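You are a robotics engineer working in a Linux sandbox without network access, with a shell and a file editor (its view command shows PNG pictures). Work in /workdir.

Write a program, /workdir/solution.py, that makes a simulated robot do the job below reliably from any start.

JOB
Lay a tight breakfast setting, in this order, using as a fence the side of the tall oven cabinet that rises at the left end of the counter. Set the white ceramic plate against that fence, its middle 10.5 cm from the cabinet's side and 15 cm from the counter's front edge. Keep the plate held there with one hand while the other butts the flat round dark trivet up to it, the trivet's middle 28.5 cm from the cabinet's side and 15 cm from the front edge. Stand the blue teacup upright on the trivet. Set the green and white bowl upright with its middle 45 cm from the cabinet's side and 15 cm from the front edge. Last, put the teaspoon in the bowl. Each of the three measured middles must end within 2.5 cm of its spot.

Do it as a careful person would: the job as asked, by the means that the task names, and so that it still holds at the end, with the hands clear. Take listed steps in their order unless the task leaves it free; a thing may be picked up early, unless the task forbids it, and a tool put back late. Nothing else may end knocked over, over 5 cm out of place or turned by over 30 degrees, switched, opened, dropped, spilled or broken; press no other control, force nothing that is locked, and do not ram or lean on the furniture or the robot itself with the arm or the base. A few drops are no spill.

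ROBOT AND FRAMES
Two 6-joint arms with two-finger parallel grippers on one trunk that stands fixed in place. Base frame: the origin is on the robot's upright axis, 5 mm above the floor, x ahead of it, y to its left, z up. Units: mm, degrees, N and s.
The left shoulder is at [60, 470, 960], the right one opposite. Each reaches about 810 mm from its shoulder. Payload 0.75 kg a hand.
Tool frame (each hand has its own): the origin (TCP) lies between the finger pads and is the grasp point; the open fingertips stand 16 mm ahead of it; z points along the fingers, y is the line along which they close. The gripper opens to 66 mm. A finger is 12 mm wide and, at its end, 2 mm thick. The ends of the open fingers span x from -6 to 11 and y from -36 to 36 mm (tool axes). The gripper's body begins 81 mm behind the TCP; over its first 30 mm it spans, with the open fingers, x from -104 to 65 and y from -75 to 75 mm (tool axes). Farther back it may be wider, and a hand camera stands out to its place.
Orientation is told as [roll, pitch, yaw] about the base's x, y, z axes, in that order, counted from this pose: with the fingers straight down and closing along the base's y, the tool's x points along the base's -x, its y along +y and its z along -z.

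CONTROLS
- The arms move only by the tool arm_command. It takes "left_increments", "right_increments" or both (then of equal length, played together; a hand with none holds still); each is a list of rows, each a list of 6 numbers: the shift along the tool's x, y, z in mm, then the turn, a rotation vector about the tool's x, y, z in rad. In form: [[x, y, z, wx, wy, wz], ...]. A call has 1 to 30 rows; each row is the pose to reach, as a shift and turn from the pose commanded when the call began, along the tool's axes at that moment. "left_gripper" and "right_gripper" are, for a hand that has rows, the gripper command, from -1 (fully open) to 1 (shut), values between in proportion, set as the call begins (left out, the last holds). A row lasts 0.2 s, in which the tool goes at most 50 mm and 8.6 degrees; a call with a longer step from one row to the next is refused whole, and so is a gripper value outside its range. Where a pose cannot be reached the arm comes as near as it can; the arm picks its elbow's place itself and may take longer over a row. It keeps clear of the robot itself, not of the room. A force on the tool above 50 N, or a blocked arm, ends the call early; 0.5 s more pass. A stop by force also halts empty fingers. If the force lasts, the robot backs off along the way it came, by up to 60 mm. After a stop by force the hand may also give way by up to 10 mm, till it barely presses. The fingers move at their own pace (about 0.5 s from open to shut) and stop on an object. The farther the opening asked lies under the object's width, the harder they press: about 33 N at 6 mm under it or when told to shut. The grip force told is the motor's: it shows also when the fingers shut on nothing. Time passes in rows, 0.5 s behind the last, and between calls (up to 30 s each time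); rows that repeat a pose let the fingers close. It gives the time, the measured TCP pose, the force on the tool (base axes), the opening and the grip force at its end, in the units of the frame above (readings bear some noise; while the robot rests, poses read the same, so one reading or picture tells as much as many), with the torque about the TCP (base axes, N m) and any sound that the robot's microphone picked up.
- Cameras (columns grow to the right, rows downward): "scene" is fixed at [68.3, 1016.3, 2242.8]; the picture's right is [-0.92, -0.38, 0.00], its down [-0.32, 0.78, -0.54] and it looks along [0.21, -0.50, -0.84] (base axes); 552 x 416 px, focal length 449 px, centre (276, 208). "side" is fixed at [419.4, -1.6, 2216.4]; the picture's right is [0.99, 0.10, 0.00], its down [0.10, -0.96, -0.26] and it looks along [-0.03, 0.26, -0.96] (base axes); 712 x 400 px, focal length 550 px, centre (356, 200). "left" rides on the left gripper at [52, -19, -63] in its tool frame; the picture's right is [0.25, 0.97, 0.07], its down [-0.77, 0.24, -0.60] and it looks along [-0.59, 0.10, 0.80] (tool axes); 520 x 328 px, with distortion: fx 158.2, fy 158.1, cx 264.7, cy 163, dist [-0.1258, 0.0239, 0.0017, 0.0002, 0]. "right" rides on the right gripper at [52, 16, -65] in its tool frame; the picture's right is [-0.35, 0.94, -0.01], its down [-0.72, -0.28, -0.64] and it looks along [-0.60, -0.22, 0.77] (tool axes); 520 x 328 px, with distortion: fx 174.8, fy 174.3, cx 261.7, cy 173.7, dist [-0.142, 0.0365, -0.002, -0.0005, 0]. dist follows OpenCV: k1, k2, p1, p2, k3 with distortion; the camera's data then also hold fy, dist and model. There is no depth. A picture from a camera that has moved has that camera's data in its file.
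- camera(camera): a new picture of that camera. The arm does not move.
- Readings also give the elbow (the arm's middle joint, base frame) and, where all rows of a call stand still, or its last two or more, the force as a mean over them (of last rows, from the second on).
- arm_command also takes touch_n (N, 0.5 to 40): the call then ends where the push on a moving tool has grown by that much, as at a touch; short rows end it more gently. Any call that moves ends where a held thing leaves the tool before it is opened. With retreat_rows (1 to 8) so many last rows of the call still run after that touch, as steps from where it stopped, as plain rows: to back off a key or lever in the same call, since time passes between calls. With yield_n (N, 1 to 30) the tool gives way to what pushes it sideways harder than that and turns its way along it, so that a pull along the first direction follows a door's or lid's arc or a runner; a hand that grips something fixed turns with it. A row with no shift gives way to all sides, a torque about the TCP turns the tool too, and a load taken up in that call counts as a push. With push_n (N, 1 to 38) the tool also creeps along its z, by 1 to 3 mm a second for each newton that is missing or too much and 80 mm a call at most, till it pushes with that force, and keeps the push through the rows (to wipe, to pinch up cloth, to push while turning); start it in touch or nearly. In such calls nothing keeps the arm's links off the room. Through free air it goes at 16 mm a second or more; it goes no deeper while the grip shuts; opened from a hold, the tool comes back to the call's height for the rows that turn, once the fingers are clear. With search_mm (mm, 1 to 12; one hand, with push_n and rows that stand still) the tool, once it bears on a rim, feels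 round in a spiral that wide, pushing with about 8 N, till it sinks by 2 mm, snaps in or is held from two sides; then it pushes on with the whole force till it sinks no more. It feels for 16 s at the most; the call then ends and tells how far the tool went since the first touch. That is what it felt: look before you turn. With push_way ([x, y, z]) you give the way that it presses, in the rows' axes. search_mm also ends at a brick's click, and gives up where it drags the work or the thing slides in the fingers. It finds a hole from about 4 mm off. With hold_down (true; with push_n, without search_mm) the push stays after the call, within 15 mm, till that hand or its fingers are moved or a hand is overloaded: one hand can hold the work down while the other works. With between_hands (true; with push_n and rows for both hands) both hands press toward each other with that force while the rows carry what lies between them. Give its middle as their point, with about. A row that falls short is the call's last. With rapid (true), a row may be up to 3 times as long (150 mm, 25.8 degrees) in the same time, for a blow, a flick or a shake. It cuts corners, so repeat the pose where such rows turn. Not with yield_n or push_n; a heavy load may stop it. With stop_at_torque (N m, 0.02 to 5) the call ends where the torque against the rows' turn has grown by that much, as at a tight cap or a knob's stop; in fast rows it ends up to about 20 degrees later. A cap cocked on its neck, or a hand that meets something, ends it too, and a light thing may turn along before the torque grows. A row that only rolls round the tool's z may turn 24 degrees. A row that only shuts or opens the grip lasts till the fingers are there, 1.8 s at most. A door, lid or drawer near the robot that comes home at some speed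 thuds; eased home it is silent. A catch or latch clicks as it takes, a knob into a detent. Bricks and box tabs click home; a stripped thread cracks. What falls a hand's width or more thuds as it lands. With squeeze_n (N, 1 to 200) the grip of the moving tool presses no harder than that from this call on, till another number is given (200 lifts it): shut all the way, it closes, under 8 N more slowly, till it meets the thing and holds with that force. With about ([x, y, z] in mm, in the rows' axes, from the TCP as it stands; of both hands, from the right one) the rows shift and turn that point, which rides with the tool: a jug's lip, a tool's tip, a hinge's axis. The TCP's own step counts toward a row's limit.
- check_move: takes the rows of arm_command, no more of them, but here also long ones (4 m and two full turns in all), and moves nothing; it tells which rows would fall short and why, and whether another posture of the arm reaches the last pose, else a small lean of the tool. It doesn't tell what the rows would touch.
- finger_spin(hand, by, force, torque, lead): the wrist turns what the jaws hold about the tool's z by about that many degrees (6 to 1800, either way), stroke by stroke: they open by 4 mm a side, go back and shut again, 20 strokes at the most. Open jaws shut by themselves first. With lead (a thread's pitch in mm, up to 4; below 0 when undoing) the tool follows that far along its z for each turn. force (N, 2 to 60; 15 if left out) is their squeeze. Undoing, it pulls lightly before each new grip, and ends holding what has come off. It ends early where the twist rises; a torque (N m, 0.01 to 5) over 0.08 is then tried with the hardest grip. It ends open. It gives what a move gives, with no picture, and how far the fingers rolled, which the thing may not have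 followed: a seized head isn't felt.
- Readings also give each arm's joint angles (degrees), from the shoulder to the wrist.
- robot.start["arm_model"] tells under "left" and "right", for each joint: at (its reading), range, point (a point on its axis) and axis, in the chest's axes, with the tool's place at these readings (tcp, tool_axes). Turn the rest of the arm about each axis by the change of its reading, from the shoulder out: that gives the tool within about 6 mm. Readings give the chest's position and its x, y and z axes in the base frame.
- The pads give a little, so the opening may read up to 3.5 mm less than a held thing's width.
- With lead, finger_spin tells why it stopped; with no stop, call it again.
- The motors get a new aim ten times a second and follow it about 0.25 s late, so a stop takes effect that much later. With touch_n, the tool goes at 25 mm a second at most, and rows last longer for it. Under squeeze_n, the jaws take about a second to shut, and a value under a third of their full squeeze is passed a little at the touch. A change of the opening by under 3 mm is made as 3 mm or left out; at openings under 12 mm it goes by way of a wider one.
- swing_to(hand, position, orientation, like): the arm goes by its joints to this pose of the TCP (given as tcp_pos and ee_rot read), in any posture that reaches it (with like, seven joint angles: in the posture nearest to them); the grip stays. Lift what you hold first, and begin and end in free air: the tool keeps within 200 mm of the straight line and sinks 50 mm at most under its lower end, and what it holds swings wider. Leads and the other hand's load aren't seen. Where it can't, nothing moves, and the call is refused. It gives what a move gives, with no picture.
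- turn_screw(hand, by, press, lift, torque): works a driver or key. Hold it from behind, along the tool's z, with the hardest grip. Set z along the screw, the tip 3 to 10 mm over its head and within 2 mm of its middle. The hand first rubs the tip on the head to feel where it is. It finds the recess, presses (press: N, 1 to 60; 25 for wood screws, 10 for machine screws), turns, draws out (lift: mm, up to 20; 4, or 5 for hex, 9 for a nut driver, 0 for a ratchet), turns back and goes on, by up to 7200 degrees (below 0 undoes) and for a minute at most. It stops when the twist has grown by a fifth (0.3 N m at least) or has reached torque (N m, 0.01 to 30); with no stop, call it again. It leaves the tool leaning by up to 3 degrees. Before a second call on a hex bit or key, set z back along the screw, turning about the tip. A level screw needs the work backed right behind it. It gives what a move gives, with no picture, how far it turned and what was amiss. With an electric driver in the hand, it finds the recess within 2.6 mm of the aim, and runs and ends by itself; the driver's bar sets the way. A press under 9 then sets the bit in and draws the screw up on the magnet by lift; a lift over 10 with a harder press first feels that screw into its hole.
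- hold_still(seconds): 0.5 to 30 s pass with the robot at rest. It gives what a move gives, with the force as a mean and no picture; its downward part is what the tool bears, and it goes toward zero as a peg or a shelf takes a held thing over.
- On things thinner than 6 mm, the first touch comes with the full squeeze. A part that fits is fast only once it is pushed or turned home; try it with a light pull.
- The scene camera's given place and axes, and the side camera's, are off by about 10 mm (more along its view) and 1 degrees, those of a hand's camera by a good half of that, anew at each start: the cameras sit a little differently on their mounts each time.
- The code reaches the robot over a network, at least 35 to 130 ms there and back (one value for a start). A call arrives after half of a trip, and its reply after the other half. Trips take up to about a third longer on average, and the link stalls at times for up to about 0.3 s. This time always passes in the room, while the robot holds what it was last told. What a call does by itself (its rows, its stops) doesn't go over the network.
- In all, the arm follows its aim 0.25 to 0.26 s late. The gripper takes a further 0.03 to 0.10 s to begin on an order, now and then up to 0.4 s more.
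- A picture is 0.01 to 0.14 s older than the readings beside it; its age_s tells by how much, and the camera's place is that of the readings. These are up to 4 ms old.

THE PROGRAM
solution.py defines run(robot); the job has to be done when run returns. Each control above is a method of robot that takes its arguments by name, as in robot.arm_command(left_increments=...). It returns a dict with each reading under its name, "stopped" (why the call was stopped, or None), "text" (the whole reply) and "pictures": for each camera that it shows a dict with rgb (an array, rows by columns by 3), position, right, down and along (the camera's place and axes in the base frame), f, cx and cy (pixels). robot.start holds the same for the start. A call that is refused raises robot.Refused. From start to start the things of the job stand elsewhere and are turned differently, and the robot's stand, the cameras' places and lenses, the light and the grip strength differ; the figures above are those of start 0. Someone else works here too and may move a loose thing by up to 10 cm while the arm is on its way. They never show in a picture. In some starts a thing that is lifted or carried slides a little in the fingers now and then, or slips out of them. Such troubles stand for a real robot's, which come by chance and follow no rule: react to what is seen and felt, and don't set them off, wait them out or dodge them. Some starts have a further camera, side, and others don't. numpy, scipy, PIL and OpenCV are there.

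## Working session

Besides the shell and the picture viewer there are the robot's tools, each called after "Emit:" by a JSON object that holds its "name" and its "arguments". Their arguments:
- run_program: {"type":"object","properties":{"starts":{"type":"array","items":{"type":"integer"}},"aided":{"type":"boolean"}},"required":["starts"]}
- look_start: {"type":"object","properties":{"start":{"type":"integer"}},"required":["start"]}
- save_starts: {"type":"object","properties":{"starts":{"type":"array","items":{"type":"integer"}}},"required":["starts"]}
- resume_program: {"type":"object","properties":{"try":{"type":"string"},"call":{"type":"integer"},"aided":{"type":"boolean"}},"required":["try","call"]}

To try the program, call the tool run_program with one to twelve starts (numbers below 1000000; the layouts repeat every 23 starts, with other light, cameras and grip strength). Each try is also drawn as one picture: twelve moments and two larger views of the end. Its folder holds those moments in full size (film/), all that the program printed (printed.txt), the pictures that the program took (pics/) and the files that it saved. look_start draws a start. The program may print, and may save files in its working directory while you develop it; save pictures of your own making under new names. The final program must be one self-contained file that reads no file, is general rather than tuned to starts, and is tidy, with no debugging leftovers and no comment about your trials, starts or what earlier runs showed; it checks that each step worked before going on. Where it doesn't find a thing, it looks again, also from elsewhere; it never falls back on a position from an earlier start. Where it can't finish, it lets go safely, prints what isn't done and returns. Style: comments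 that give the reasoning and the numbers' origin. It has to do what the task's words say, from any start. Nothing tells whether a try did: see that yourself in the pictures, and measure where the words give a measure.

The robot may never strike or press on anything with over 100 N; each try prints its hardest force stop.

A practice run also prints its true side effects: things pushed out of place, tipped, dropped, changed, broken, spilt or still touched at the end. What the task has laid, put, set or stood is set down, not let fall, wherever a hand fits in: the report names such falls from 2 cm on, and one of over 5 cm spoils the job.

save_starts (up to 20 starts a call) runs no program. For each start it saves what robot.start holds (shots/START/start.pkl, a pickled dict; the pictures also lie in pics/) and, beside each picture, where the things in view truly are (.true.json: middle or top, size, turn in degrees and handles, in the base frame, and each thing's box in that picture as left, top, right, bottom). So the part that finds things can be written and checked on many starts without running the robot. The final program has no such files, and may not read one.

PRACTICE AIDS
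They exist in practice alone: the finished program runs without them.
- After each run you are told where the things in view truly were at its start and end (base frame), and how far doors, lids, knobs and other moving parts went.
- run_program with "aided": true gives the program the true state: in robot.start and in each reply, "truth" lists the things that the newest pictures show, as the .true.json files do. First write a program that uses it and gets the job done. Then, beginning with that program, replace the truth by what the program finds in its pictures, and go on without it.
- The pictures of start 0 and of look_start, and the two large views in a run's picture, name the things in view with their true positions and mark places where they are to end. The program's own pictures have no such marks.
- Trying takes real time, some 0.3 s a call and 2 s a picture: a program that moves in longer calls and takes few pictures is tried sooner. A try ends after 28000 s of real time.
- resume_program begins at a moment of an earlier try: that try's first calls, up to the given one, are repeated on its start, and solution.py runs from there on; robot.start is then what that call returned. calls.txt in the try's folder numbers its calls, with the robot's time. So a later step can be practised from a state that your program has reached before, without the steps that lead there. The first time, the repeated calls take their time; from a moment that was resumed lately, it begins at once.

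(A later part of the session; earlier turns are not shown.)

View /workdir/runs/037_start101/film.png

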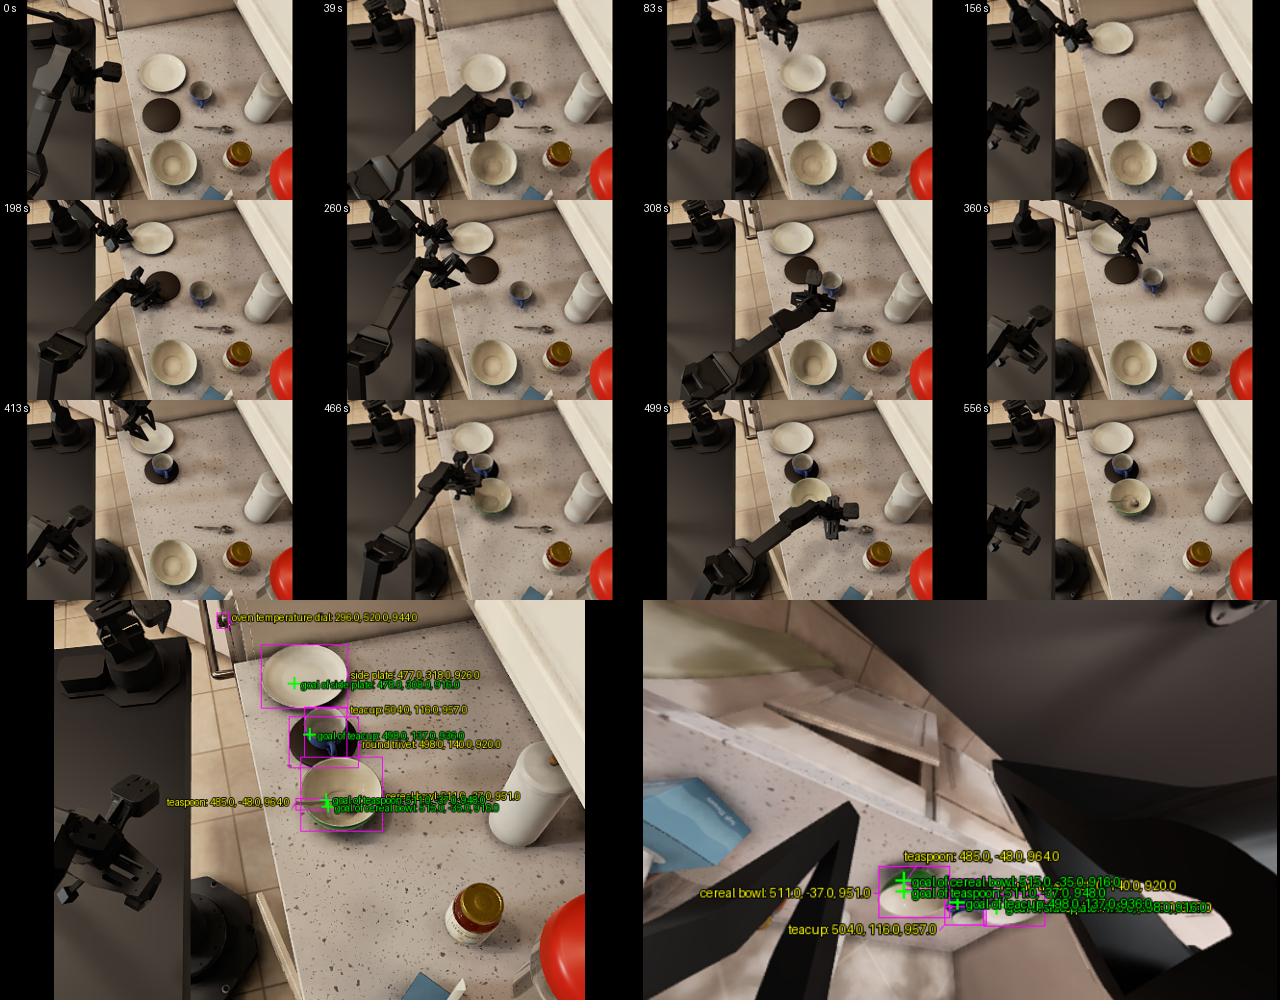

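Emit:
{"name": "run_program", "arguments": {"starts": [108,109,110,111,112,113,114,115]}}

```text
start 108: the program ran to its end; ended at 441 s after 262 calls; force stops 0; side effects: none; picture: runs/038_start108/film.png
truly, at the start (base frame, mm): side plate middle [390.0, 429.0, 939.0], turned -86.0 degrees; back counter top [494.0, 394.0, 929.0], turned -86.0 degrees; round trivet middle [351.0, 233.0, 933.0], turned -86.0 degrees; teacup middle [567.0, 376.0, 960.0], turned 80.0 degrees; cereal bowl middle [388.0, 12.0, 963.0], turned -8.0 degrees; teaspoon middle [557.0, 128.0, 936.0], turned 80.0 degrees; lid middle [661.0, 163.0, 1145.0], turned -112.0 degrees; canister middle [661.0, 163.0, 1033.0], turned -112.0 degrees
truly, at the end (base frame, mm): side plate middle [377.0, 636.0, 939.0], turned -87.0 degrees; back counter top [494.0, 394.0, 929.0], turned -86.0 degrees; round trivet middle [389.0, 453.0, 933.0], turned -92.0 degrees; teacup middle [398.0, 460.0, 970.0], turned 74.0 degrees; cereal bowl middle [392.0, 274.0, 963.0], turned -11.0 degrees; teaspoon middle [408.0, 254.0, 975.0], turned 129.0 degrees; tissue box middle [459.0, -202.0, 988.0], turned -105.0 degrees
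truly, parts that move: second back drawer slides from 0 (shut) to 386 (open) mm: 0 at the start, 0 to 0 on the way, 0 at the end; first back drawer slides from 0 (shut) to 386 (open) mm: 0 at the start, 0 to 0 on the way, 0 at the end
Not done: holding the plate while the trivet was butted up to it: only the hand that held the plate can reach there.

start 109: the program ran to its end; ended at 397 s after 245 calls; force stops 0; side effects: none; picture: runs/038_start109/film.png
truly, at the start (base frame, mm): side plate middle [408.0, 523.0, 927.0], turned -83.0 degrees; back counter top [512.0, 495.0, 917.0], turned -83.0 degrees; round trivet middle [380.0, 331.0, 922.0], turned -83.0 degrees; teacup middle [585.0, 318.0, 948.0], turned 14.0 degrees; cereal bowl middle [407.0, 141.0, 952.0], turned -82.0 degrees; teaspoon middle [601.0, 220.0, 924.0], turned 2.0 degrees
truly, at the end (base frame, mm): side plate middle [386.0, 727.0, 927.0], turned -82.0 degrees; back counter top [512.0, 495.0, 917.0], turned -83.0 degrees; round trivet middle [406.0, 540.0, 922.0], turned -85.0 degrees; teacup middle [416.0, 545.0, 958.0], turned 27.0 degrees; cereal bowl middle [429.0, 370.0, 952.0], turned -79.0 degrees; teaspoon middle [399.0, 367.0, 965.0], turned 0.0 degrees; tissue box middle [502.0, -89.0, 995.0], turned -104.0 degrees
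truly, parts that move: second back drawer slides from 0 (shut) to 380 (open) mm: 0 at the start, 0 to 0 on the way, 0 at the end; first back drawer slides from 0 (shut) to 380 (open) mm: 0 at the start, 0 to 0 on the way, 0 at the end
Setback: the cup is no longer seen where it was.
Not done: holding the plate while the trivet was butted up to it: only the hand that held the plate can reach there.

start 110: the program ran to its end; ended at 446 s after 254 calls; force stops 0; side effects: none; picture: runs/038_start110/film.png
truly, at the start (base frame, mm): side plate middle [514.0, 90.0, 918.0], turned -94.0 degrees; back counter top [611.0, 43.0, 908.0], turned -94.0 degrees; round trivet middle [451.0, -93.0, 913.0], turned -94.0 degrees; teacup middle [623.0, -109.0, 939.0], turned -101.0 degrees; cereal bowl middle [433.0, -379.0, 944.0], turned 173.0 degrees; teaspoon middle [621.0, -246.0, 916.0], turned -178.0 degrees; oven temperature dial middle [388.0, 526.0, 936.0], turned to 0.0 degrees (shut 0.0, open 280.0); lid middle [640.0, -333.0, 1034.0], turned -61.0 degrees; honey jar middle [640.0, -333.0, 973.0], turned -61.0 degrees; tissue box middle [458.0, -547.0, 984.0], turned -94.0 degrees
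truly, at the end (base frame, mm): side plate middle [525.0, 295.0, 918.0], turned -96.0 degrees; back counter top [611.0, 43.0, 908.0], turned -94.0 degrees; round trivet middle [515.0, 117.0, 913.0], turned -94.0 degrees; teacup middle [513.0, 98.0, 949.0], turned -104.0 degrees; cereal bowl middle [510.0, -62.0, 944.0], turned 180.0 degrees; teaspoon middle [538.0, -66.0, 958.0], turned -175.0 degrees; oven temperature dial middle [388.0, 526.0, 936.0], turned to 0.0 degrees (shut 0.0, open 280.0)
truly, parts that move: oven temperature dial turns from 0 (shut) to 280 (open) degrees: 0 at the start, 0 to 0 on the way, 0 at the end; second back drawer slides from 0 (shut) to 380 (open) mm: 0 at the start, 0 to 0 on the way, 0 at the end; first back drawer slides from 0 (shut) to 380 (open) mm: 0 at the start, 0 to 0 on the way, 0 at the end
The setting is laid.

start 111: the program ran to its end; ended at 432 s after 263 calls; force stops 0; side effects: none; picture: runs/038_start111/film.png
truly, at the start (base frame, mm): side plate middle [463.0, 94.0, 934.0], turned -89.0 degrees; back counter top [563.0, 55.0, 924.0], turned -89.0 degrees; round trivet middle [426.0, -142.0, 928.0], turned 177.0 degrees; teacup middle [600.0, -84.0, 955.0], turned 173.0 degrees; cereal bowl middle [426.0, -364.0, 959.0], turned -22.0 degrees; teaspoon middle [622.0, -225.0, 931.0], turned 29.0 degrees; microwave timer dial middle [305.0, 580.0, 1325.0], turned to 0.0 degrees (shut 0.0, open 300.0); oven temperature dial middle [300.0, 516.0, 952.0], turned to 0.0 degrees (shut 0.0, open 280.0); microwave door middle [325.0, 877.0, 1318.0], turned to 0.0 degrees (shut 0.0, open 95.0); lid middle [635.0, -309.0, 1049.0], turned -125.0 degrees; honey jar middle [635.0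, -309.0, 988.0], turned -125.0 degrees; tissue box middle [470.0, -527.0, 1000.0], turned -71.0 degrees
truly, at the end (base frame, mm): side plate middle [463.0, 299.0, 934.0], turned -91.0 degrees; back counter top [563.0, 55.0, 924.0], turned -89.0 degrees; round trivet middle [468.0, 114.0, 928.0], turned -175.0 degrees; teacup middle [466.0, 110.0, 965.0], turned -154.0 degrees; cereal bowl middle [466.0, -67.0, 959.0], turned -19.0 degrees; teaspoon middle [441.0, -90.0, 973.0], turned 44.0 degrees; oven temperature dial middle [300.0, 516.0, 952.0], turned to 0.0 degrees (shut 0.0, open 280.0); microwave timer dial middle [305.0, 580.0, 1325.0], turned to 0.0 degrees (shut 0.0, open 300.0); tissue box middle [470.0, -527.0, 1000.0], turned -71.0 degrees
truly, parts that move: microwave timer dial turns from 0 (shut) to 300 (open) degrees: 0 at the start, 0 to 0 on the way, 0 at the end; oven temperature dial turns from 0 (shut) to 280 (open) degrees: 0 at the start, 0 to 0 on the way, 0 at the end; microwave door turns from 0 (shut) to 95 (open) degrees: 0 at the start, 0 to 0 on the way, 0 at the end; second back drawer slides from 0 (shut) to 380 (open) mm: 0 at the start, 0 to 0 on the way, 0 at the end; first back drawer slides from 0 (shut) to 380 (open) mm: 0 at the start, 0 to 0 on the way, 0 at the end
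The setting is laid.

start 112: the program ran to its end; ended at 411 s after 248 calls; force stops 0; side effects: none; picture: runs/038_start112/film.png
truly, at the start (base frame, mm): side plate middle [522.0, 89.0, 920.0], turned -95.0 degrees; back counter top [618.0, 40.0, 910.0], turned -95.0 degrees; round trivet middle [456.0, -94.0, 914.0], turned -95.0 degrees; teacup middle [623.0, -82.0, 941.0], turned -108.0 degrees; cereal bowl middle [393.0, -348.0, 942.0], turned -1.0 degrees; teaspoon middle [624.0, -254.0, 916.0], turned 80.0 degrees; microwave start button middle [418.0, 557.0, 1236.0], slid to -0.0 (shut 0.0, open 2.0); oven temperature dial middle [401.0, 525.0, 938.0], turned to 0.0 degrees (shut 0.0, open 280.0); tissue box middle [445.0, -517.0, 988.0], turned -85.0 degrees
truly, at the end (base frame, mm): side plate middle [542.0, 293.0, 920.0], turned -96.0 degrees; back counter top [618.0, 40.0, 910.0], turned -95.0 degrees; round trivet middle [528.0, 110.0, 914.0], turned -102.0 degrees; teacup middle [523.0, 93.0, 951.0], turned -104.0 degrees; cereal bowl middle [516.0, -74.0, 942.0], turned 0.0 degrees; teaspoon middle [533.0, -91.0, 954.0], turned 141.0 degrees; oven temperature dial middle [401.0, 525.0, 938.0], turned to 0.0 degrees (shut 0.0, open 280.0); tissue box middle [445.0, -517.0, 988.0], turned -85.0 degrees
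truly, parts that move: microwave start button slides from 0 (shut) to 2 (open) mm: -0 at the start, -0 to -0 on the way, -0 at the end; oven temperature dial turns from 0 (shut) to 280 (open) degrees: 0 at the start, 0 to 0 on the way, 0 at the end; second back drawer slides from 0 (shut) to 380 (open) mm: 40.9 at the start, 40.9 to 40.9 on the way, 40.9 at the end; first back drawer slides from 0 (shut) to 380 (open) mm: 0 at the start, 0 to 0 on the way, 0 at the end
The setting is laid.

start 113: the program ran to its end; ended at 460 s after 270 calls; force stops 0; side effects: none; picture: runs/038_start113/film.png
truly, at the start (base frame, mm): side plate middle [489.0, 99.0, 928.0], turned -90.0 degrees; back counter top [589.0, 58.0, 918.0], turned -90.0 degrees; round trivet middle [438.0, -89.0, 922.0], turned -90.0 degrees; teacup middle [658.0, -35.0, 949.0], turned 2.0 degrees; cereal bowl middle [408.0, -328.0, 952.0], turned 10.0 degrees; teaspoon middle [575.0, -223.0, 925.0], turned 81.0 degrees; oven temperature dial middle [334.0, 524.0, 946.0], turned to 0.0 degrees (shut 0.0, open 280.0); microwave door middle [365.0, 884.0, 1312.0], turned to 0.0 degrees (shut 0.0, open 95.0); tissue box middle [496.0, -501.0, 994.0], turned -33.0 degrees
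truly, at the end (base frame, mm): side plate middle [487.0, 303.0, 928.0], turned -91.0 degrees; back counter top [589.0, 58.0, 918.0], turned -90.0 degrees; round trivet middle [487.0, 123.0, 922.0], turned -91.0 degrees; teacup middle [505.0, 108.0, 959.0], turned -17.0 degrees; cereal bowl middle [489.0, -48.0, 952.0], turned 10.0 degrees; teaspoon middle [514.0, -56.0, 965.0], turned 158.0 degrees; oven temperature dial middle [334.0, 524.0, 946.0], turned to 0.0 degrees (shut 0.0, open 280.0); tissue box middle [496.0, -501.0, 994.0], turned -33.0 degrees
truly, parts that move: oven temperature dial turns from 0 (shut) to 280 (open) degrees: 0 at the start, 0 to 0 on the way, 0 at the end; microwave door turns from 0 (shut) to 95 (open) degrees: 0 at the start, 0 to 0 on the way, 0 at the end; second back drawer slides from 0 (shut) to 380 (open) mm: 0 at the start, 0 to 0 on the way, 0 at the end; first back drawer slides from 0 (shut) to 380 (open) mm: 31.1 at the start, 31.1 to 31.1 on the way, 31.1 at the end
The setting is laid.

start 114: the program ran to its end; ended at 415 s after 259 calls; force stops 0; side effects: none; picture: runs/038_start114/film.png
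truly, at the start (base frame, mm): side plate middle [478.0, 55.0, 908.0], turned -91.0 degrees; back counter top [576.0, 15.0, 898.0], turned -91.0 degrees; round trivet middle [426.0, -130.0, 903.0], turned -91.0 degrees; teacup middle [643.0, -65.0, 929.0], turned 92.0 degrees; cereal bowl middle [404.0, -343.0, 934.0], turned -106.0 degrees; teaspoon middle [652.0, -244.0, 906.0], turned -93.0 degrees; oven temperature dial middle [328.0, 475.0, 926.0], turned to 0.0 degrees (shut 0.0, open 280.0); lid middle [679.0, -380.0, 1014.0], turned -81.0 degrees
truly, at the end (base frame, mm): side plate middle [483.0, 257.0, 908.0], turned -97.0 degrees; back counter top [576.0, 15.0, 898.0], turned -91.0 degrees; round trivet middle [481.0, 76.0, 903.0], turned -95.0 degrees; teacup middle [487.0, 84.0, 939.0], turned 91.0 degrees; cereal bowl middle [480.0, -101.0, 934.0], turned -103.0 degrees; teaspoon middle [496.0, -74.0, 948.0], turned -120.0 degrees; microwave start button middle [343.0, 507.0, 1219.0], slid to -0.0 (shut 0.0, open 1.0); oven temperature dial middle [328.0, 475.0, 926.0], turned to 0.0 degrees (shut 0.0, open 280.0); microwave stop button middle [343.0, 566.0, 1219.0], slid to -0.0 (shut 0.0, open 1.0)
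truly, parts that move: oven temperature dial turns from 0 (shut) to 280 (open) degrees: 0 at the start, 0 to 0 on the way, 0 at the end; second back drawer slides from 0 (shut) to 374 (open) mm: 0 at the start, 0 to 0 on the way, 0 at the end; first back drawer slides from 0 (shut) to 374 (open) mm: 33.2 at the start, 33.2 to 33.2 on the way, 33.2 at the end; microwave timer dial turns from 0 (shut) to 300 (open) degrees: 0 at the start, 0 to 0 on the way, 0 at the end; microwave start button slides from 0 (shut) to 1 (open) mm: -0 at the start, -0 to -0 on the way, -0 at the end; microwave stop button slides from 0 (shut) to 1 (open) mm: -0 at the start, -0 to -0 on the way, -0 at the end
Setback: the bowl is no longer seen where it was.
The setting is laid.

start 115: the program ran to its end; ended at 400 s after 249 calls; force stops 0; side effects: none; picture: runs/038_start115/film.png
truly, at the start (base frame, mm): side plate middle [413.0, 532.0, 935.0], turned -84.0 degrees; back counter top [519.0, 502.0, 925.0], turned -84.0 degrees; round trivet middle [382.0, 337.0, 930.0], turned -84.0 degrees; teacup middle [571.0, 361.0, 957.0], turned 78.0 degrees; cereal bowl middle [404.0, 121.0, 958.0], turned 117.0 degrees; teaspoon middle [616.0, 255.0, 932.0], turned 39.0 degrees; tissue box middle [457.0, -118.0, 985.0], turned -86.0 degrees
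truly, at the end (base frame, mm): side plate middle [389.0, 734.0, 935.0], turned -91.0 degrees; back counter top [519.0, 502.0, 925.0], turned -84.0 degrees; round trivet middle [414.0, 554.0, 930.0], turned -98.0 degrees; teacup middle [421.0, 561.0, 967.0], turned 76.0 degrees; cereal bowl middle [439.0, 376.0, 958.0], turned 120.0 degrees; teaspoon middle [414.0, 380.0, 970.0], turned -8.0 degrees; tissue box middle [457.0, -118.0, 985.0], turned -86.0 degrees
truly, parts that move: second back drawer slides from 0 (shut) to 387 (open) mm: 76.9 at the start, 76.9 to 76.9 on the way, 76.9 at the end; first back drawer slides from 0 (shut) to 387 (open) mm: 27.3 at the start, 27.3 to 27.3 on the way, 27.3 at the end; oven temperature dial turns from 0 (shut) to 280 (open) degrees: 0 at the start, 0 to 0 on the way, 0 at the end
Not done: holding the plate while the trivet was butted up to it: only the hand that held the plate can reach there.
```

```bash
cd /workdir/dev; cmp final1.py ../solution.py && echo same; python3 score.py <<'E'
108 377 636 389 453 398 460 74 392 274 408 254
109 386 727 406 540 416 545 27 429 370 399 367
110 525 295 515 117 513 98 -104 510 -62 538 -66
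111 463 299 468 114 466 110 -154 466 -67 441 -90
112 542 293 528 110 523 93 -104 516 -74 533 -91
113 487 303 487 123 505 108 -17 489 -48 514 -56
114 483 257 481 76 487 84 91 480 -101 496 -74
115 389 734 414 554 421 561 76 439 376 414 380
E
cat score.py
```

```text
same
108 | L16 | P 10 (-9,4) | T 7 (-6,3) | B 10 (8,-6) | P-T 183 cup 8 spoon 26
109 | L17 | P 11 (-11,3) | T 3 (-3,0) | B 5 (4,2) | P-T 188 cup 2 spoon 30
110 | L18 | P 11 (-10,-3) | T 12 (-12,-1) | B 7 (2,7) | P-T 178 cup 6 spoon 28
111 | L19 | P 12 (-11,4) | T 8 (-6,6) | B 10 (10,1) | P-T 185 cup 10 spoon 34
112 | L20 | P 11 (-10,2) | T 8 (-7,4) | B 15 (12,8) | P-T 184 cup 5 spoon 24
113 | L21 | P 10 (-10,-2) | T 10 (-10,-2) | B 4 (-4,-0) | P-T 180 cup 13 spoon 26
114 | L22 | P 11 (-11,-1) | T 10 (-10,-0) | B 3 (2,2) | P-T 181 cup 8 spoon 31
115 | L0 | P 3 (-3,-0) | T 6 (-1,6) | B 18 (13,12) | P-T 182 cup 7 spoon 25
import sys
from common import *
# rows: start, then true end x y of plate, trivet, cup (box middle) + its turn, bowl, spoon
for l in sys.stdin:
    s,*x=map(float,l.split());s=int(s);O,U,V,z,k=frame(truth(s%23));M=np.c_[U,V]
    p,t,c,b,sp=[np.array(x[i:i+2]) for i in(0,2,4,7,9)];a=np.radians(x[6]);c=c-13*np.array([np.cos(a),np.sin(a)])
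    e=[(q-O)@M-g for q,g in((p,(105,150)),(t,(285,150)),(b,(450,150)))]
    print(s,f'L{s%23}',*[f'{n} {np.hypot(*d):.0f} ({d[0]:.0f},{d[1]:.0f})' for n,d in zip('PTB',e)],f'P-T {np.hypot(*(p-t)):.0f} cup {np.hypot(*(c-t)):.0f} spoon {np.hypot(*(sp-b)):.0f}',sep=' | ')
```

Emit:
{"name": "run_program", "arguments": {"starts": [116,117,118,119,120,121,122]}}

```text
start 116: the program ran to its end; ended at 422 s after 255 calls; force stops 0; side effects: none; picture: runs/039_start116/film.png
truly, at the start (base frame, mm): side plate middle [514.0, 114.0, 931.0], turned -89.0 degrees; back counter top [615.0, 76.0, 921.0], turned -89.0 degrees; round trivet middle [468.0, -75.0, 925.0], turned -89.0 degrees; teacup middle [688.0, -75.0, 952.0], turned 98.0 degrees; cereal bowl middle [461.0, -330.0, 952.0], turned 94.0 degrees; teaspoon middle [609.0, -229.0, 927.0], turned 83.0 degrees
truly, at the end (base frame, mm): side plate middle [511.0, 319.0, 931.0], turned -91.0 degrees; back counter top [615.0, 76.0, 921.0], turned -89.0 degrees; round trivet middle [514.0, 136.0, 925.0], turned -86.0 degrees; teacup middle [519.0, 153.0, 962.0], turned 90.0 degrees; cereal bowl middle [522.0, -38.0, 952.0], turned 95.0 degrees; teaspoon middle [535.0, -64.0, 965.0], turned 116.0 degrees; oven temperature dial middle [349.0, 536.0, 949.0], turned to 0.0 degrees (shut 0.0, open 280.0)
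truly, parts that move: oven temperature dial turns from 0 (shut) to 280 (open) degrees: 0 at the start, 0 to 0 on the way, 0 at the end; microwave start button slides from 0 (shut) to 2 (open) mm: -0 at the start, -0 to -0 on the way, -0 at the end; microwave stop button slides from 0 (shut) to 2 (open) mm: -0 at the start, -0 to -0 on the way, -0 at the end; second back drawer slides from 0 (shut) to 380 (open) mm: 62.9 at the start, 62.9 to 62.9 on the way, 62.9 at the end; first back drawer slides from 0 (shut) to 380 (open) mm: 26.8 at the start, 26.8 to 26.8 on the way, 26.8 at the end
The setting is laid.

start 117: the program ran to its end; ended at 407 s after 241 calls; force stops 0; side effects: none; picture: runs/039_start117/film.png
truly, at the start (base frame, mm): side plate middle [471.0, 71.0, 922.0], turned -89.0 degrees; back counter top [571.0, 33.0, 912.0], turned -89.0 degrees; round trivet middle [424.0, -117.0, 916.0], turned -89.0 degrees; teacup middle [630.0, -139.0, 943.0], turned -28.0 degrees; cereal bowl middle [399.0, -344.0, 945.0], turned -104.0 degrees; teaspoon middle [611.0, -256.0, 919.0], turned 171.0 degrees; microwave stop button middle [319.0, 587.0, 1238.0], slid to -0.0 (shut 0.0, open 2.0); microwave timer dial middle [311.0, 556.0, 1313.0], turned to 0.4 degrees (shut 0.0, open 300.0); oven temperature dial middle [306.0, 493.0, 940.0], turned to 0.0 degrees (shut 0.0, open 280.0); microwave door middle [329.0, 854.0, 1305.0], turned to 0.0 degrees (shut 0.0, open 95.0); tissue box middle [498.0, -523.0, 972.0], turned -55.0 degrees
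truly, at the end (base frame, mm): side plate middle [468.0, 276.0, 922.0], turned -91.0 degrees; back counter top [571.0, 33.0, 912.0], turned -89.0 degrees; round trivet middle [473.0, 95.0, 916.0], turned -90.0 degrees; teacup middle [490.0, 89.0, 953.0], turned -6.0 degrees; cereal bowl middle [477.0, -82.0, 945.0], turned -99.0 degrees; teaspoon middle [501.0, -94.0, 958.0], turned 158.0 degrees; oven temperature dial middle [306.0, 493.0, 940.0], turned to 0.0 degrees (shut 0.0, open 280.0); microwave timer dial middle [311.0, 556.0, 1313.0], turned to 0.4 degrees (shut 0.0, open 300.0)
truly, parts that move: microwave stop button slides from 0 (shut) to 2 (open) mm: -0 at the start, -0 to -0 on the way, -0 at the end; microwave timer dial turns from 0 (shut) to 300 (open) degrees: 0.4 at the start, 0.4 to 0.4 on the way, 0.4 at the end; oven temperature dial turns from 0 (shut) to 280 (open) degrees: 0 at the start, 0 to 0 on the way, 0 at the end; microwave door turns from 0 (shut) to 95 (open) degrees: 0 at the start, 0 to 0 on the way, 0 at the end; second back drawer slides from 0 (shut) to 380 (open) mm: 0 at the start, 0 to 0 on the way, 0 at the end; first back drawer slides from 0 (shut) to 380 (open) mm: 0 at the start, 0 to 0 on the way, 0 at the end
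The setting is laid.

start 118: the program ran to its end; ended at 465 s after 264 calls; force stops 0; side effects: none; picture: runs/039_start118/film.png
truly, at the start (base frame, mm): side plate middle [462.0, 35.0, 917.0], turned -95.0 degrees; back counter top [559.0, -13.0, 907.0], turned -95.0 degrees; round trivet middle [397.0, -148.0, 911.0], turned -95.0 degrees; teacup middle [624.0, -58.0, 938.0], turned 58.0 degrees; cereal bowl middle [351.0, -408.0, 941.0], turned 77.0 degrees; teaspoon middle [588.0, -182.0, 914.0], turned -130.0 degrees; microwave stop button middle [362.0, 562.0, 1233.0], slid to -0.0 (shut 0.0, open 2.0); microwave start button middle [357.0, 503.0, 1233.0], slid to -0.0 (shut 0.0, open 2.0); microwave timer dial middle [351.0, 533.0, 1308.0], turned to 0.0 degrees (shut 0.0, open 300.0); microwave door middle [398.0, 828.0, 1300.0], turned to 0.0 degrees (shut 0.0, open 95.0); oven temperature dial middle [340.0, 471.0, 935.0], turned to 0.0 degrees (shut 0.0, open 280.0); lid middle [655.0, -375.0, 1032.0], turned -35.0 degrees; tissue box middle [443.0, -572.0, 985.0], turned -69.0 degrees
truly, at the end (base frame, mm): side plate middle [480.0, 239.0, 917.0], turned -97.0 degrees; back counter top [559.0, -13.0, 907.0], turned -95.0 degrees; round trivet middle [466.0, 55.0, 911.0], turned -93.0 degrees; teacup middle [475.0, 69.0, 948.0], turned 66.0 degrees; cereal bowl middle [454.0, -113.0, 941.0], turned 80.0 degrees; teaspoon middle [442.0, -89.0, 954.0], turned -70.0 degrees; microwave start button middle [357.0, 503.0, 1233.0], slid to -0.0 (shut 0.0, open 2.0); oven temperature dial middle [340.0, 471.0, 935.0], turned to 0.0 degrees (shut 0.0, open 280.0); microwave timer dial middle [351.0, 533.0, 1308.0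], turned to 0.0 degrees (shut 0.0, open 300.0); microwave stop button middle [362.0, 562.0, 1233.0], slid to -0.0 (shut 0.0, open 2.0)
truly, parts that move: microwave stop button slides from 0 (shut) to 2 (open) mm: -0 at the start, -0 to -0 on the way, -0 at the end; microwave start button slides from 0 (shut) to 2 (open) mm: -0 at the start, -0 to -0 on the way, -0 at the end; microwave timer dial turns from 0 (shut) to 300 (open) degrees: 0 at the start, 0 to 0 on the way, 0 at the end; microwave door turns from 0 (shut) to 95 (open) degrees: 0 at the start, 0 to 0 on the way, 0 at the end; oven temperature dial turns from 0 (shut) to 280 (open) degrees: 0 at the start, 0 to 0 on the way, 0 at the end; second back drawer slides from 0 (shut) to 380 (open) mm: 0 at the start, 0 to 0 on the way, 0 at the end; first back drawer slides from 0 (shut) to 380 (open) mm: 68.8 at the start, 68.8 to 68.8 on the way, 68.8 at the end
The setting is laid.

start 119: the program ran to its end; ended at 471 s after 290 calls; force stops 0; side effects: none; picture: runs/039_start119/film.png
truly, at the start (base frame, mm): side plate middle [490.0, 63.0, 918.0], turned -84.0 degrees; back counter top [594.0, 34.0, 908.0], turned -84.0 degrees; round trivet middle [461.0, -129.0, 913.0], turned -84.0 degrees; teacup middle [611.0, -80.0, 939.0], turned -104.0 degrees; cereal bowl middle [477.0, -329.0, 940.0], turned -81.0 degrees; teaspoon middle [657.0, -257.0, 915.0], turned -158.0 degrees; oven temperature dial middle [288.0, 468.0, 936.0], turned to 0.0 degrees (shut 0.0, open 280.0); oven door middle [268.0, 751.0, 590.0], turned to -0.0 degrees (shut 0.0, open 88.0); microwave start button middle [299.0, 502.0, 1234.0], slid to -0.0 (shut 0.0, open 2.0); oven light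 button middle [230.0, 1072.0, 922.0], slid to -0.0 (shut 0.0, open 2.0); tissue box middle [500.0, -540.0, 983.0], turned -44.0 degrees
truly, at the end (base frame, mm): side plate middle [467.0, 267.0, 918.0], turned -88.0 degrees; back counter top [594.0, 34.0, 908.0], turned -84.0 degrees; round trivet middle [486.0, 87.0, 913.0], turned -81.0 degrees; teacup middle [490.0, 76.0, 949.0], turned -96.0 degrees; cereal bowl middle [508.0, -91.0, 940.0], turned -80.0 degrees; teaspoon middle [528.0, -73.0, 952.0], turned -143.0 degrees; microwave start button middle [299.0, 502.0, 1234.0], slid to -0.0 (shut 0.0, open 2.0); oven temperature dial middle [288.0, 468.0, 936.0], turned to 0.0 degrees (shut 0.0, open 280.0)
truly, parts that move: oven temperature dial turns from 0 (shut) to 280 (open) degrees: 0 at the start, 0 to 0 on the way, 0 at the end; oven door turns from 0 (shut) to 88 (open) degrees: -0 at the start, -0 to -0 on the way, -0 at the end; microwave start button slides from 0 (shut) to 2 (open) mm: -0 at the start, -0 to -0 on the way, -0 at the end; oven light button slides from 0 (shut) to 2 (open) mm: -0 at the start, -0 to -0 on the way, -0 at the end; second back drawer slides from 0 (shut) to 380 (open) mm: 0 at the start, 0 to 0 on the way, 0 at the end; first back drawer slides from 0 (shut) to 380 (open) mm: 0 at the start, 0 to 0 on the way, 0 at the end; microwave timer dial turns from 0 (shut) to 300 (open) degrees: 0 at the start, 0 to 0 on the way, 0 at the end
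The setting is laid.

start 120: the program ran to its end; ended at 399 s after 237 calls; force stops 0; side effects: none; picture: runs/039_start120/film.png
truly, at the start (base frame, mm): side plate middle [418.0, 558.0, 934.0], turned -85.0 degrees; back counter top [523.0, 527.0, 924.0], turned -85.0 degrees; round trivet middle [385.0, 359.0, 928.0], turned -85.0 degrees; teacup middle [662.0, 473.0, 955.0], turned 115.0 degrees; cereal bowl middle [445.0, 95.0, 959.0], turned -11.0 degrees; teaspoon middle [581.0, 244.0, 931.0], turned -13.0 degrees
truly, at the end (base frame, mm): side plate middle [399.0, 765.0, 934.0], turned -90.0 degrees; back counter top [523.0, 527.0, 924.0], turned -85.0 degrees; round trivet middle [416.0, 578.0, 928.0], turned -99.0 degrees; teacup middle [413.0, 584.0, 965.0], turned 111.0 degrees; cereal bowl middle [424.0, 405.0, 959.0], turned -13.0 degrees; teaspoon middle [397.0, 408.0, 972.0], turned -16.0 degrees; tissue box middle [502.0, -69.0, 1000.0], turned -90.0 degrees
truly, parts that move: second back drawer slides from 0 (shut) to 386 (open) mm: 66.6 at the start, 66.6 to 66.6 on the way, 66.6 at the end; oven temperature dial turns from 0 (shut) to 280 (open) degrees: 0 at the start, 0 to 0 on the way, 0 at the end
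Not done: holding the plate while the trivet was butted up to it: only the hand that held the plate can reach there.

start 121: the program ran to its end; ended at 446 s after 265 calls; force stops 0; side effects: none; picture: runs/039_start121/film.png
truly, at the start (base frame, mm): side plate middle [456.0, 185.0, 922.0], turned -96.0 degrees; back counter top [551.0, 135.0, 913.0], turned -96.0 degrees; round trivet middle [386.0, 4.0, 917.0], turned -96.0 degrees; teacup middle [601.0, -29.0, 943.0], turned 16.0 degrees; cereal bowl middle [331.0, -219.0, 945.0], turned -116.0 degrees; teaspoon middle [541.0, -116.0, 919.0], turned 152.0 degrees; lid middle [584.0, -270.0, 1030.0], turned -105.0 degrees; tissue box middle [339.0, -426.0, 993.0], turned -93.0 degrees; honey jar middle [584.0, -270.0, 973.0], turned -105.0 degrees
truly, at the end (base frame, mm): side plate middle [474.0, 389.0, 922.0], turned -98.0 degrees; back counter top [551.0, 135.0, 913.0], turned -96.0 degrees; round trivet middle [456.0, 209.0, 917.0], turned -93.0 degrees; teacup middle [474.0, 198.0, 954.0], turned 14.0 degrees; cereal bowl middle [441.0, 37.0, 945.0], turned -108.0 degrees; teaspoon middle [464.0, 27.0, 957.0], turned 144.0 degrees; tissue box middle [339.0, -426.0, 993.0], turned -93.0 degrees; lid middle [584.0, -270.0, 1030.0], turned -105.0 degrees
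truly, parts that move: second back drawer slides from 0 (shut) to 380 (open) mm: 0 at the start, 0 to 0 on the way, 0 at the end; first back drawer slides from 0 (shut) to 380 (open) mm: 0 at the start, 0 to 0 on the way, 0 at the end; oven temperature dial turns from 0 (shut) to 280 (open) degrees: 0 at the start, 0 to 0 on the way, 0 at the end
The setting is laid.

start 122: the program ran to its end; ended at 534 s after 324 calls; force stops 0; side effects: none; picture: runs/039_start122/film.png
truly, at the start (base frame, mm): side plate middle [487.0, 180.0, 929.0], turned -90.0 degrees; back counter top [587.0, 140.0, 920.0], turned -90.0 degrees; round trivet middle [450.0, -32.0, 924.0], turned 90.0 degrees; teacup middle [657.0, 112.0, 950.0], turned -113.0 degrees; cereal bowl middle [460.0, -291.0, 954.0], turned -16.0 degrees; teaspoon middle [647.0, -167.0, 927.0], turned -150.0 degrees; tissue box middle [514.0, -450.0, 978.0], turned -81.0 degrees; snack jar lid middle [728.0, -398.0, 1145.0], turned -90.0 degrees; lid middle [667.0, -260.0, 1047.0], turned -73.0 degrees
truly, at the end (base frame, mm): side plate middle [483.0, 373.0, 929.0], turned -101.0 degrees; back counter top [587.0, 140.0, 920.0], turned -90.0 degrees; round trivet middle [488.0, 195.0, 924.0], turned 88.0 degrees; teacup middle [490.0, 171.0, 960.0], turned -99.0 degrees; cereal bowl middle [489.0, 28.0, 954.0], turned 11.0 degrees; teaspoon middle [479.0, 52.0, 966.0], turned -67.0 degrees; tissue box middle [514.0, -450.0, 978.0], turned -81.0 degrees; oven temperature dial middle [329.0, 605.0, 947.0], turned to 0.0 degrees (shut 0.0, open 280.0)
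truly, parts that move: oven temperature dial turns from 0 (shut) to 280 (open) degrees: 0 at the start, 0 to 0 on the way, 0 at the end; second back drawer slides from 0 (shut) to 380 (open) mm: 0 at the start, 0 to 0 on the way, 0 at the end; first back drawer slides from 0 (shut) to 380 (open) mm: 30.2 at the start, 30.2 to 30.2 on the way, 30.2 at the end
The setting is laid.
```

```bash
cd /workdir/dev; python3 score.py <<'E'
116 511 319 514 136 519 153 90 522 -38 535 -64
117 468 276 473 95 490 89 -6 477 -82 501 -94
118 480 239 466 55 475 69 66 454 -113 442 -89
119 467 267 486 87 490 76 -96 508 -91 528 -73
120 399 765 416 578 413 584 111 424 405 397 408
121 474 389 456 209 474 198 14 441 37 464 27
122 483 373 488 195 490 171 -99 489 28 479 52
E
```

```text
116 | L1 | P 10 (-10,0) | T 7 (-7,0) | B 6 (2,5) | P-T 183 cup 6 spoon 29
117 | L2 | P 10 (-10,1) | T 9 (-9,3) | B 5 (3,4) | P-T 181 cup 6 spoon 27
118 | L3 | P 9 (-9,-1) | T 5 (-5,1) | B 4 (-1,4) | P-T 185 cup 4 spoon 27
119 | L4 | P 10 (-10,-2) | T 9 (-9,-2) | B 6 (5,1) | P-T 181 cup 6 spoon 27
120 | L5 | P 7 (-7,1) | T 2 (1,2) | B 10 (9,-5) | P-T 188 cup 6 spoon 27
121 | L6 | P 10 (-10,-3) | T 9 (-9,-2) | B 1 (-1,1) | P-T 181 cup 15 spoon 25
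122 | L7 | P 4 (2,-4) | T 1 (0,1) | B 3 (2,2) | P-T 178 cup 12 spoon 26
```

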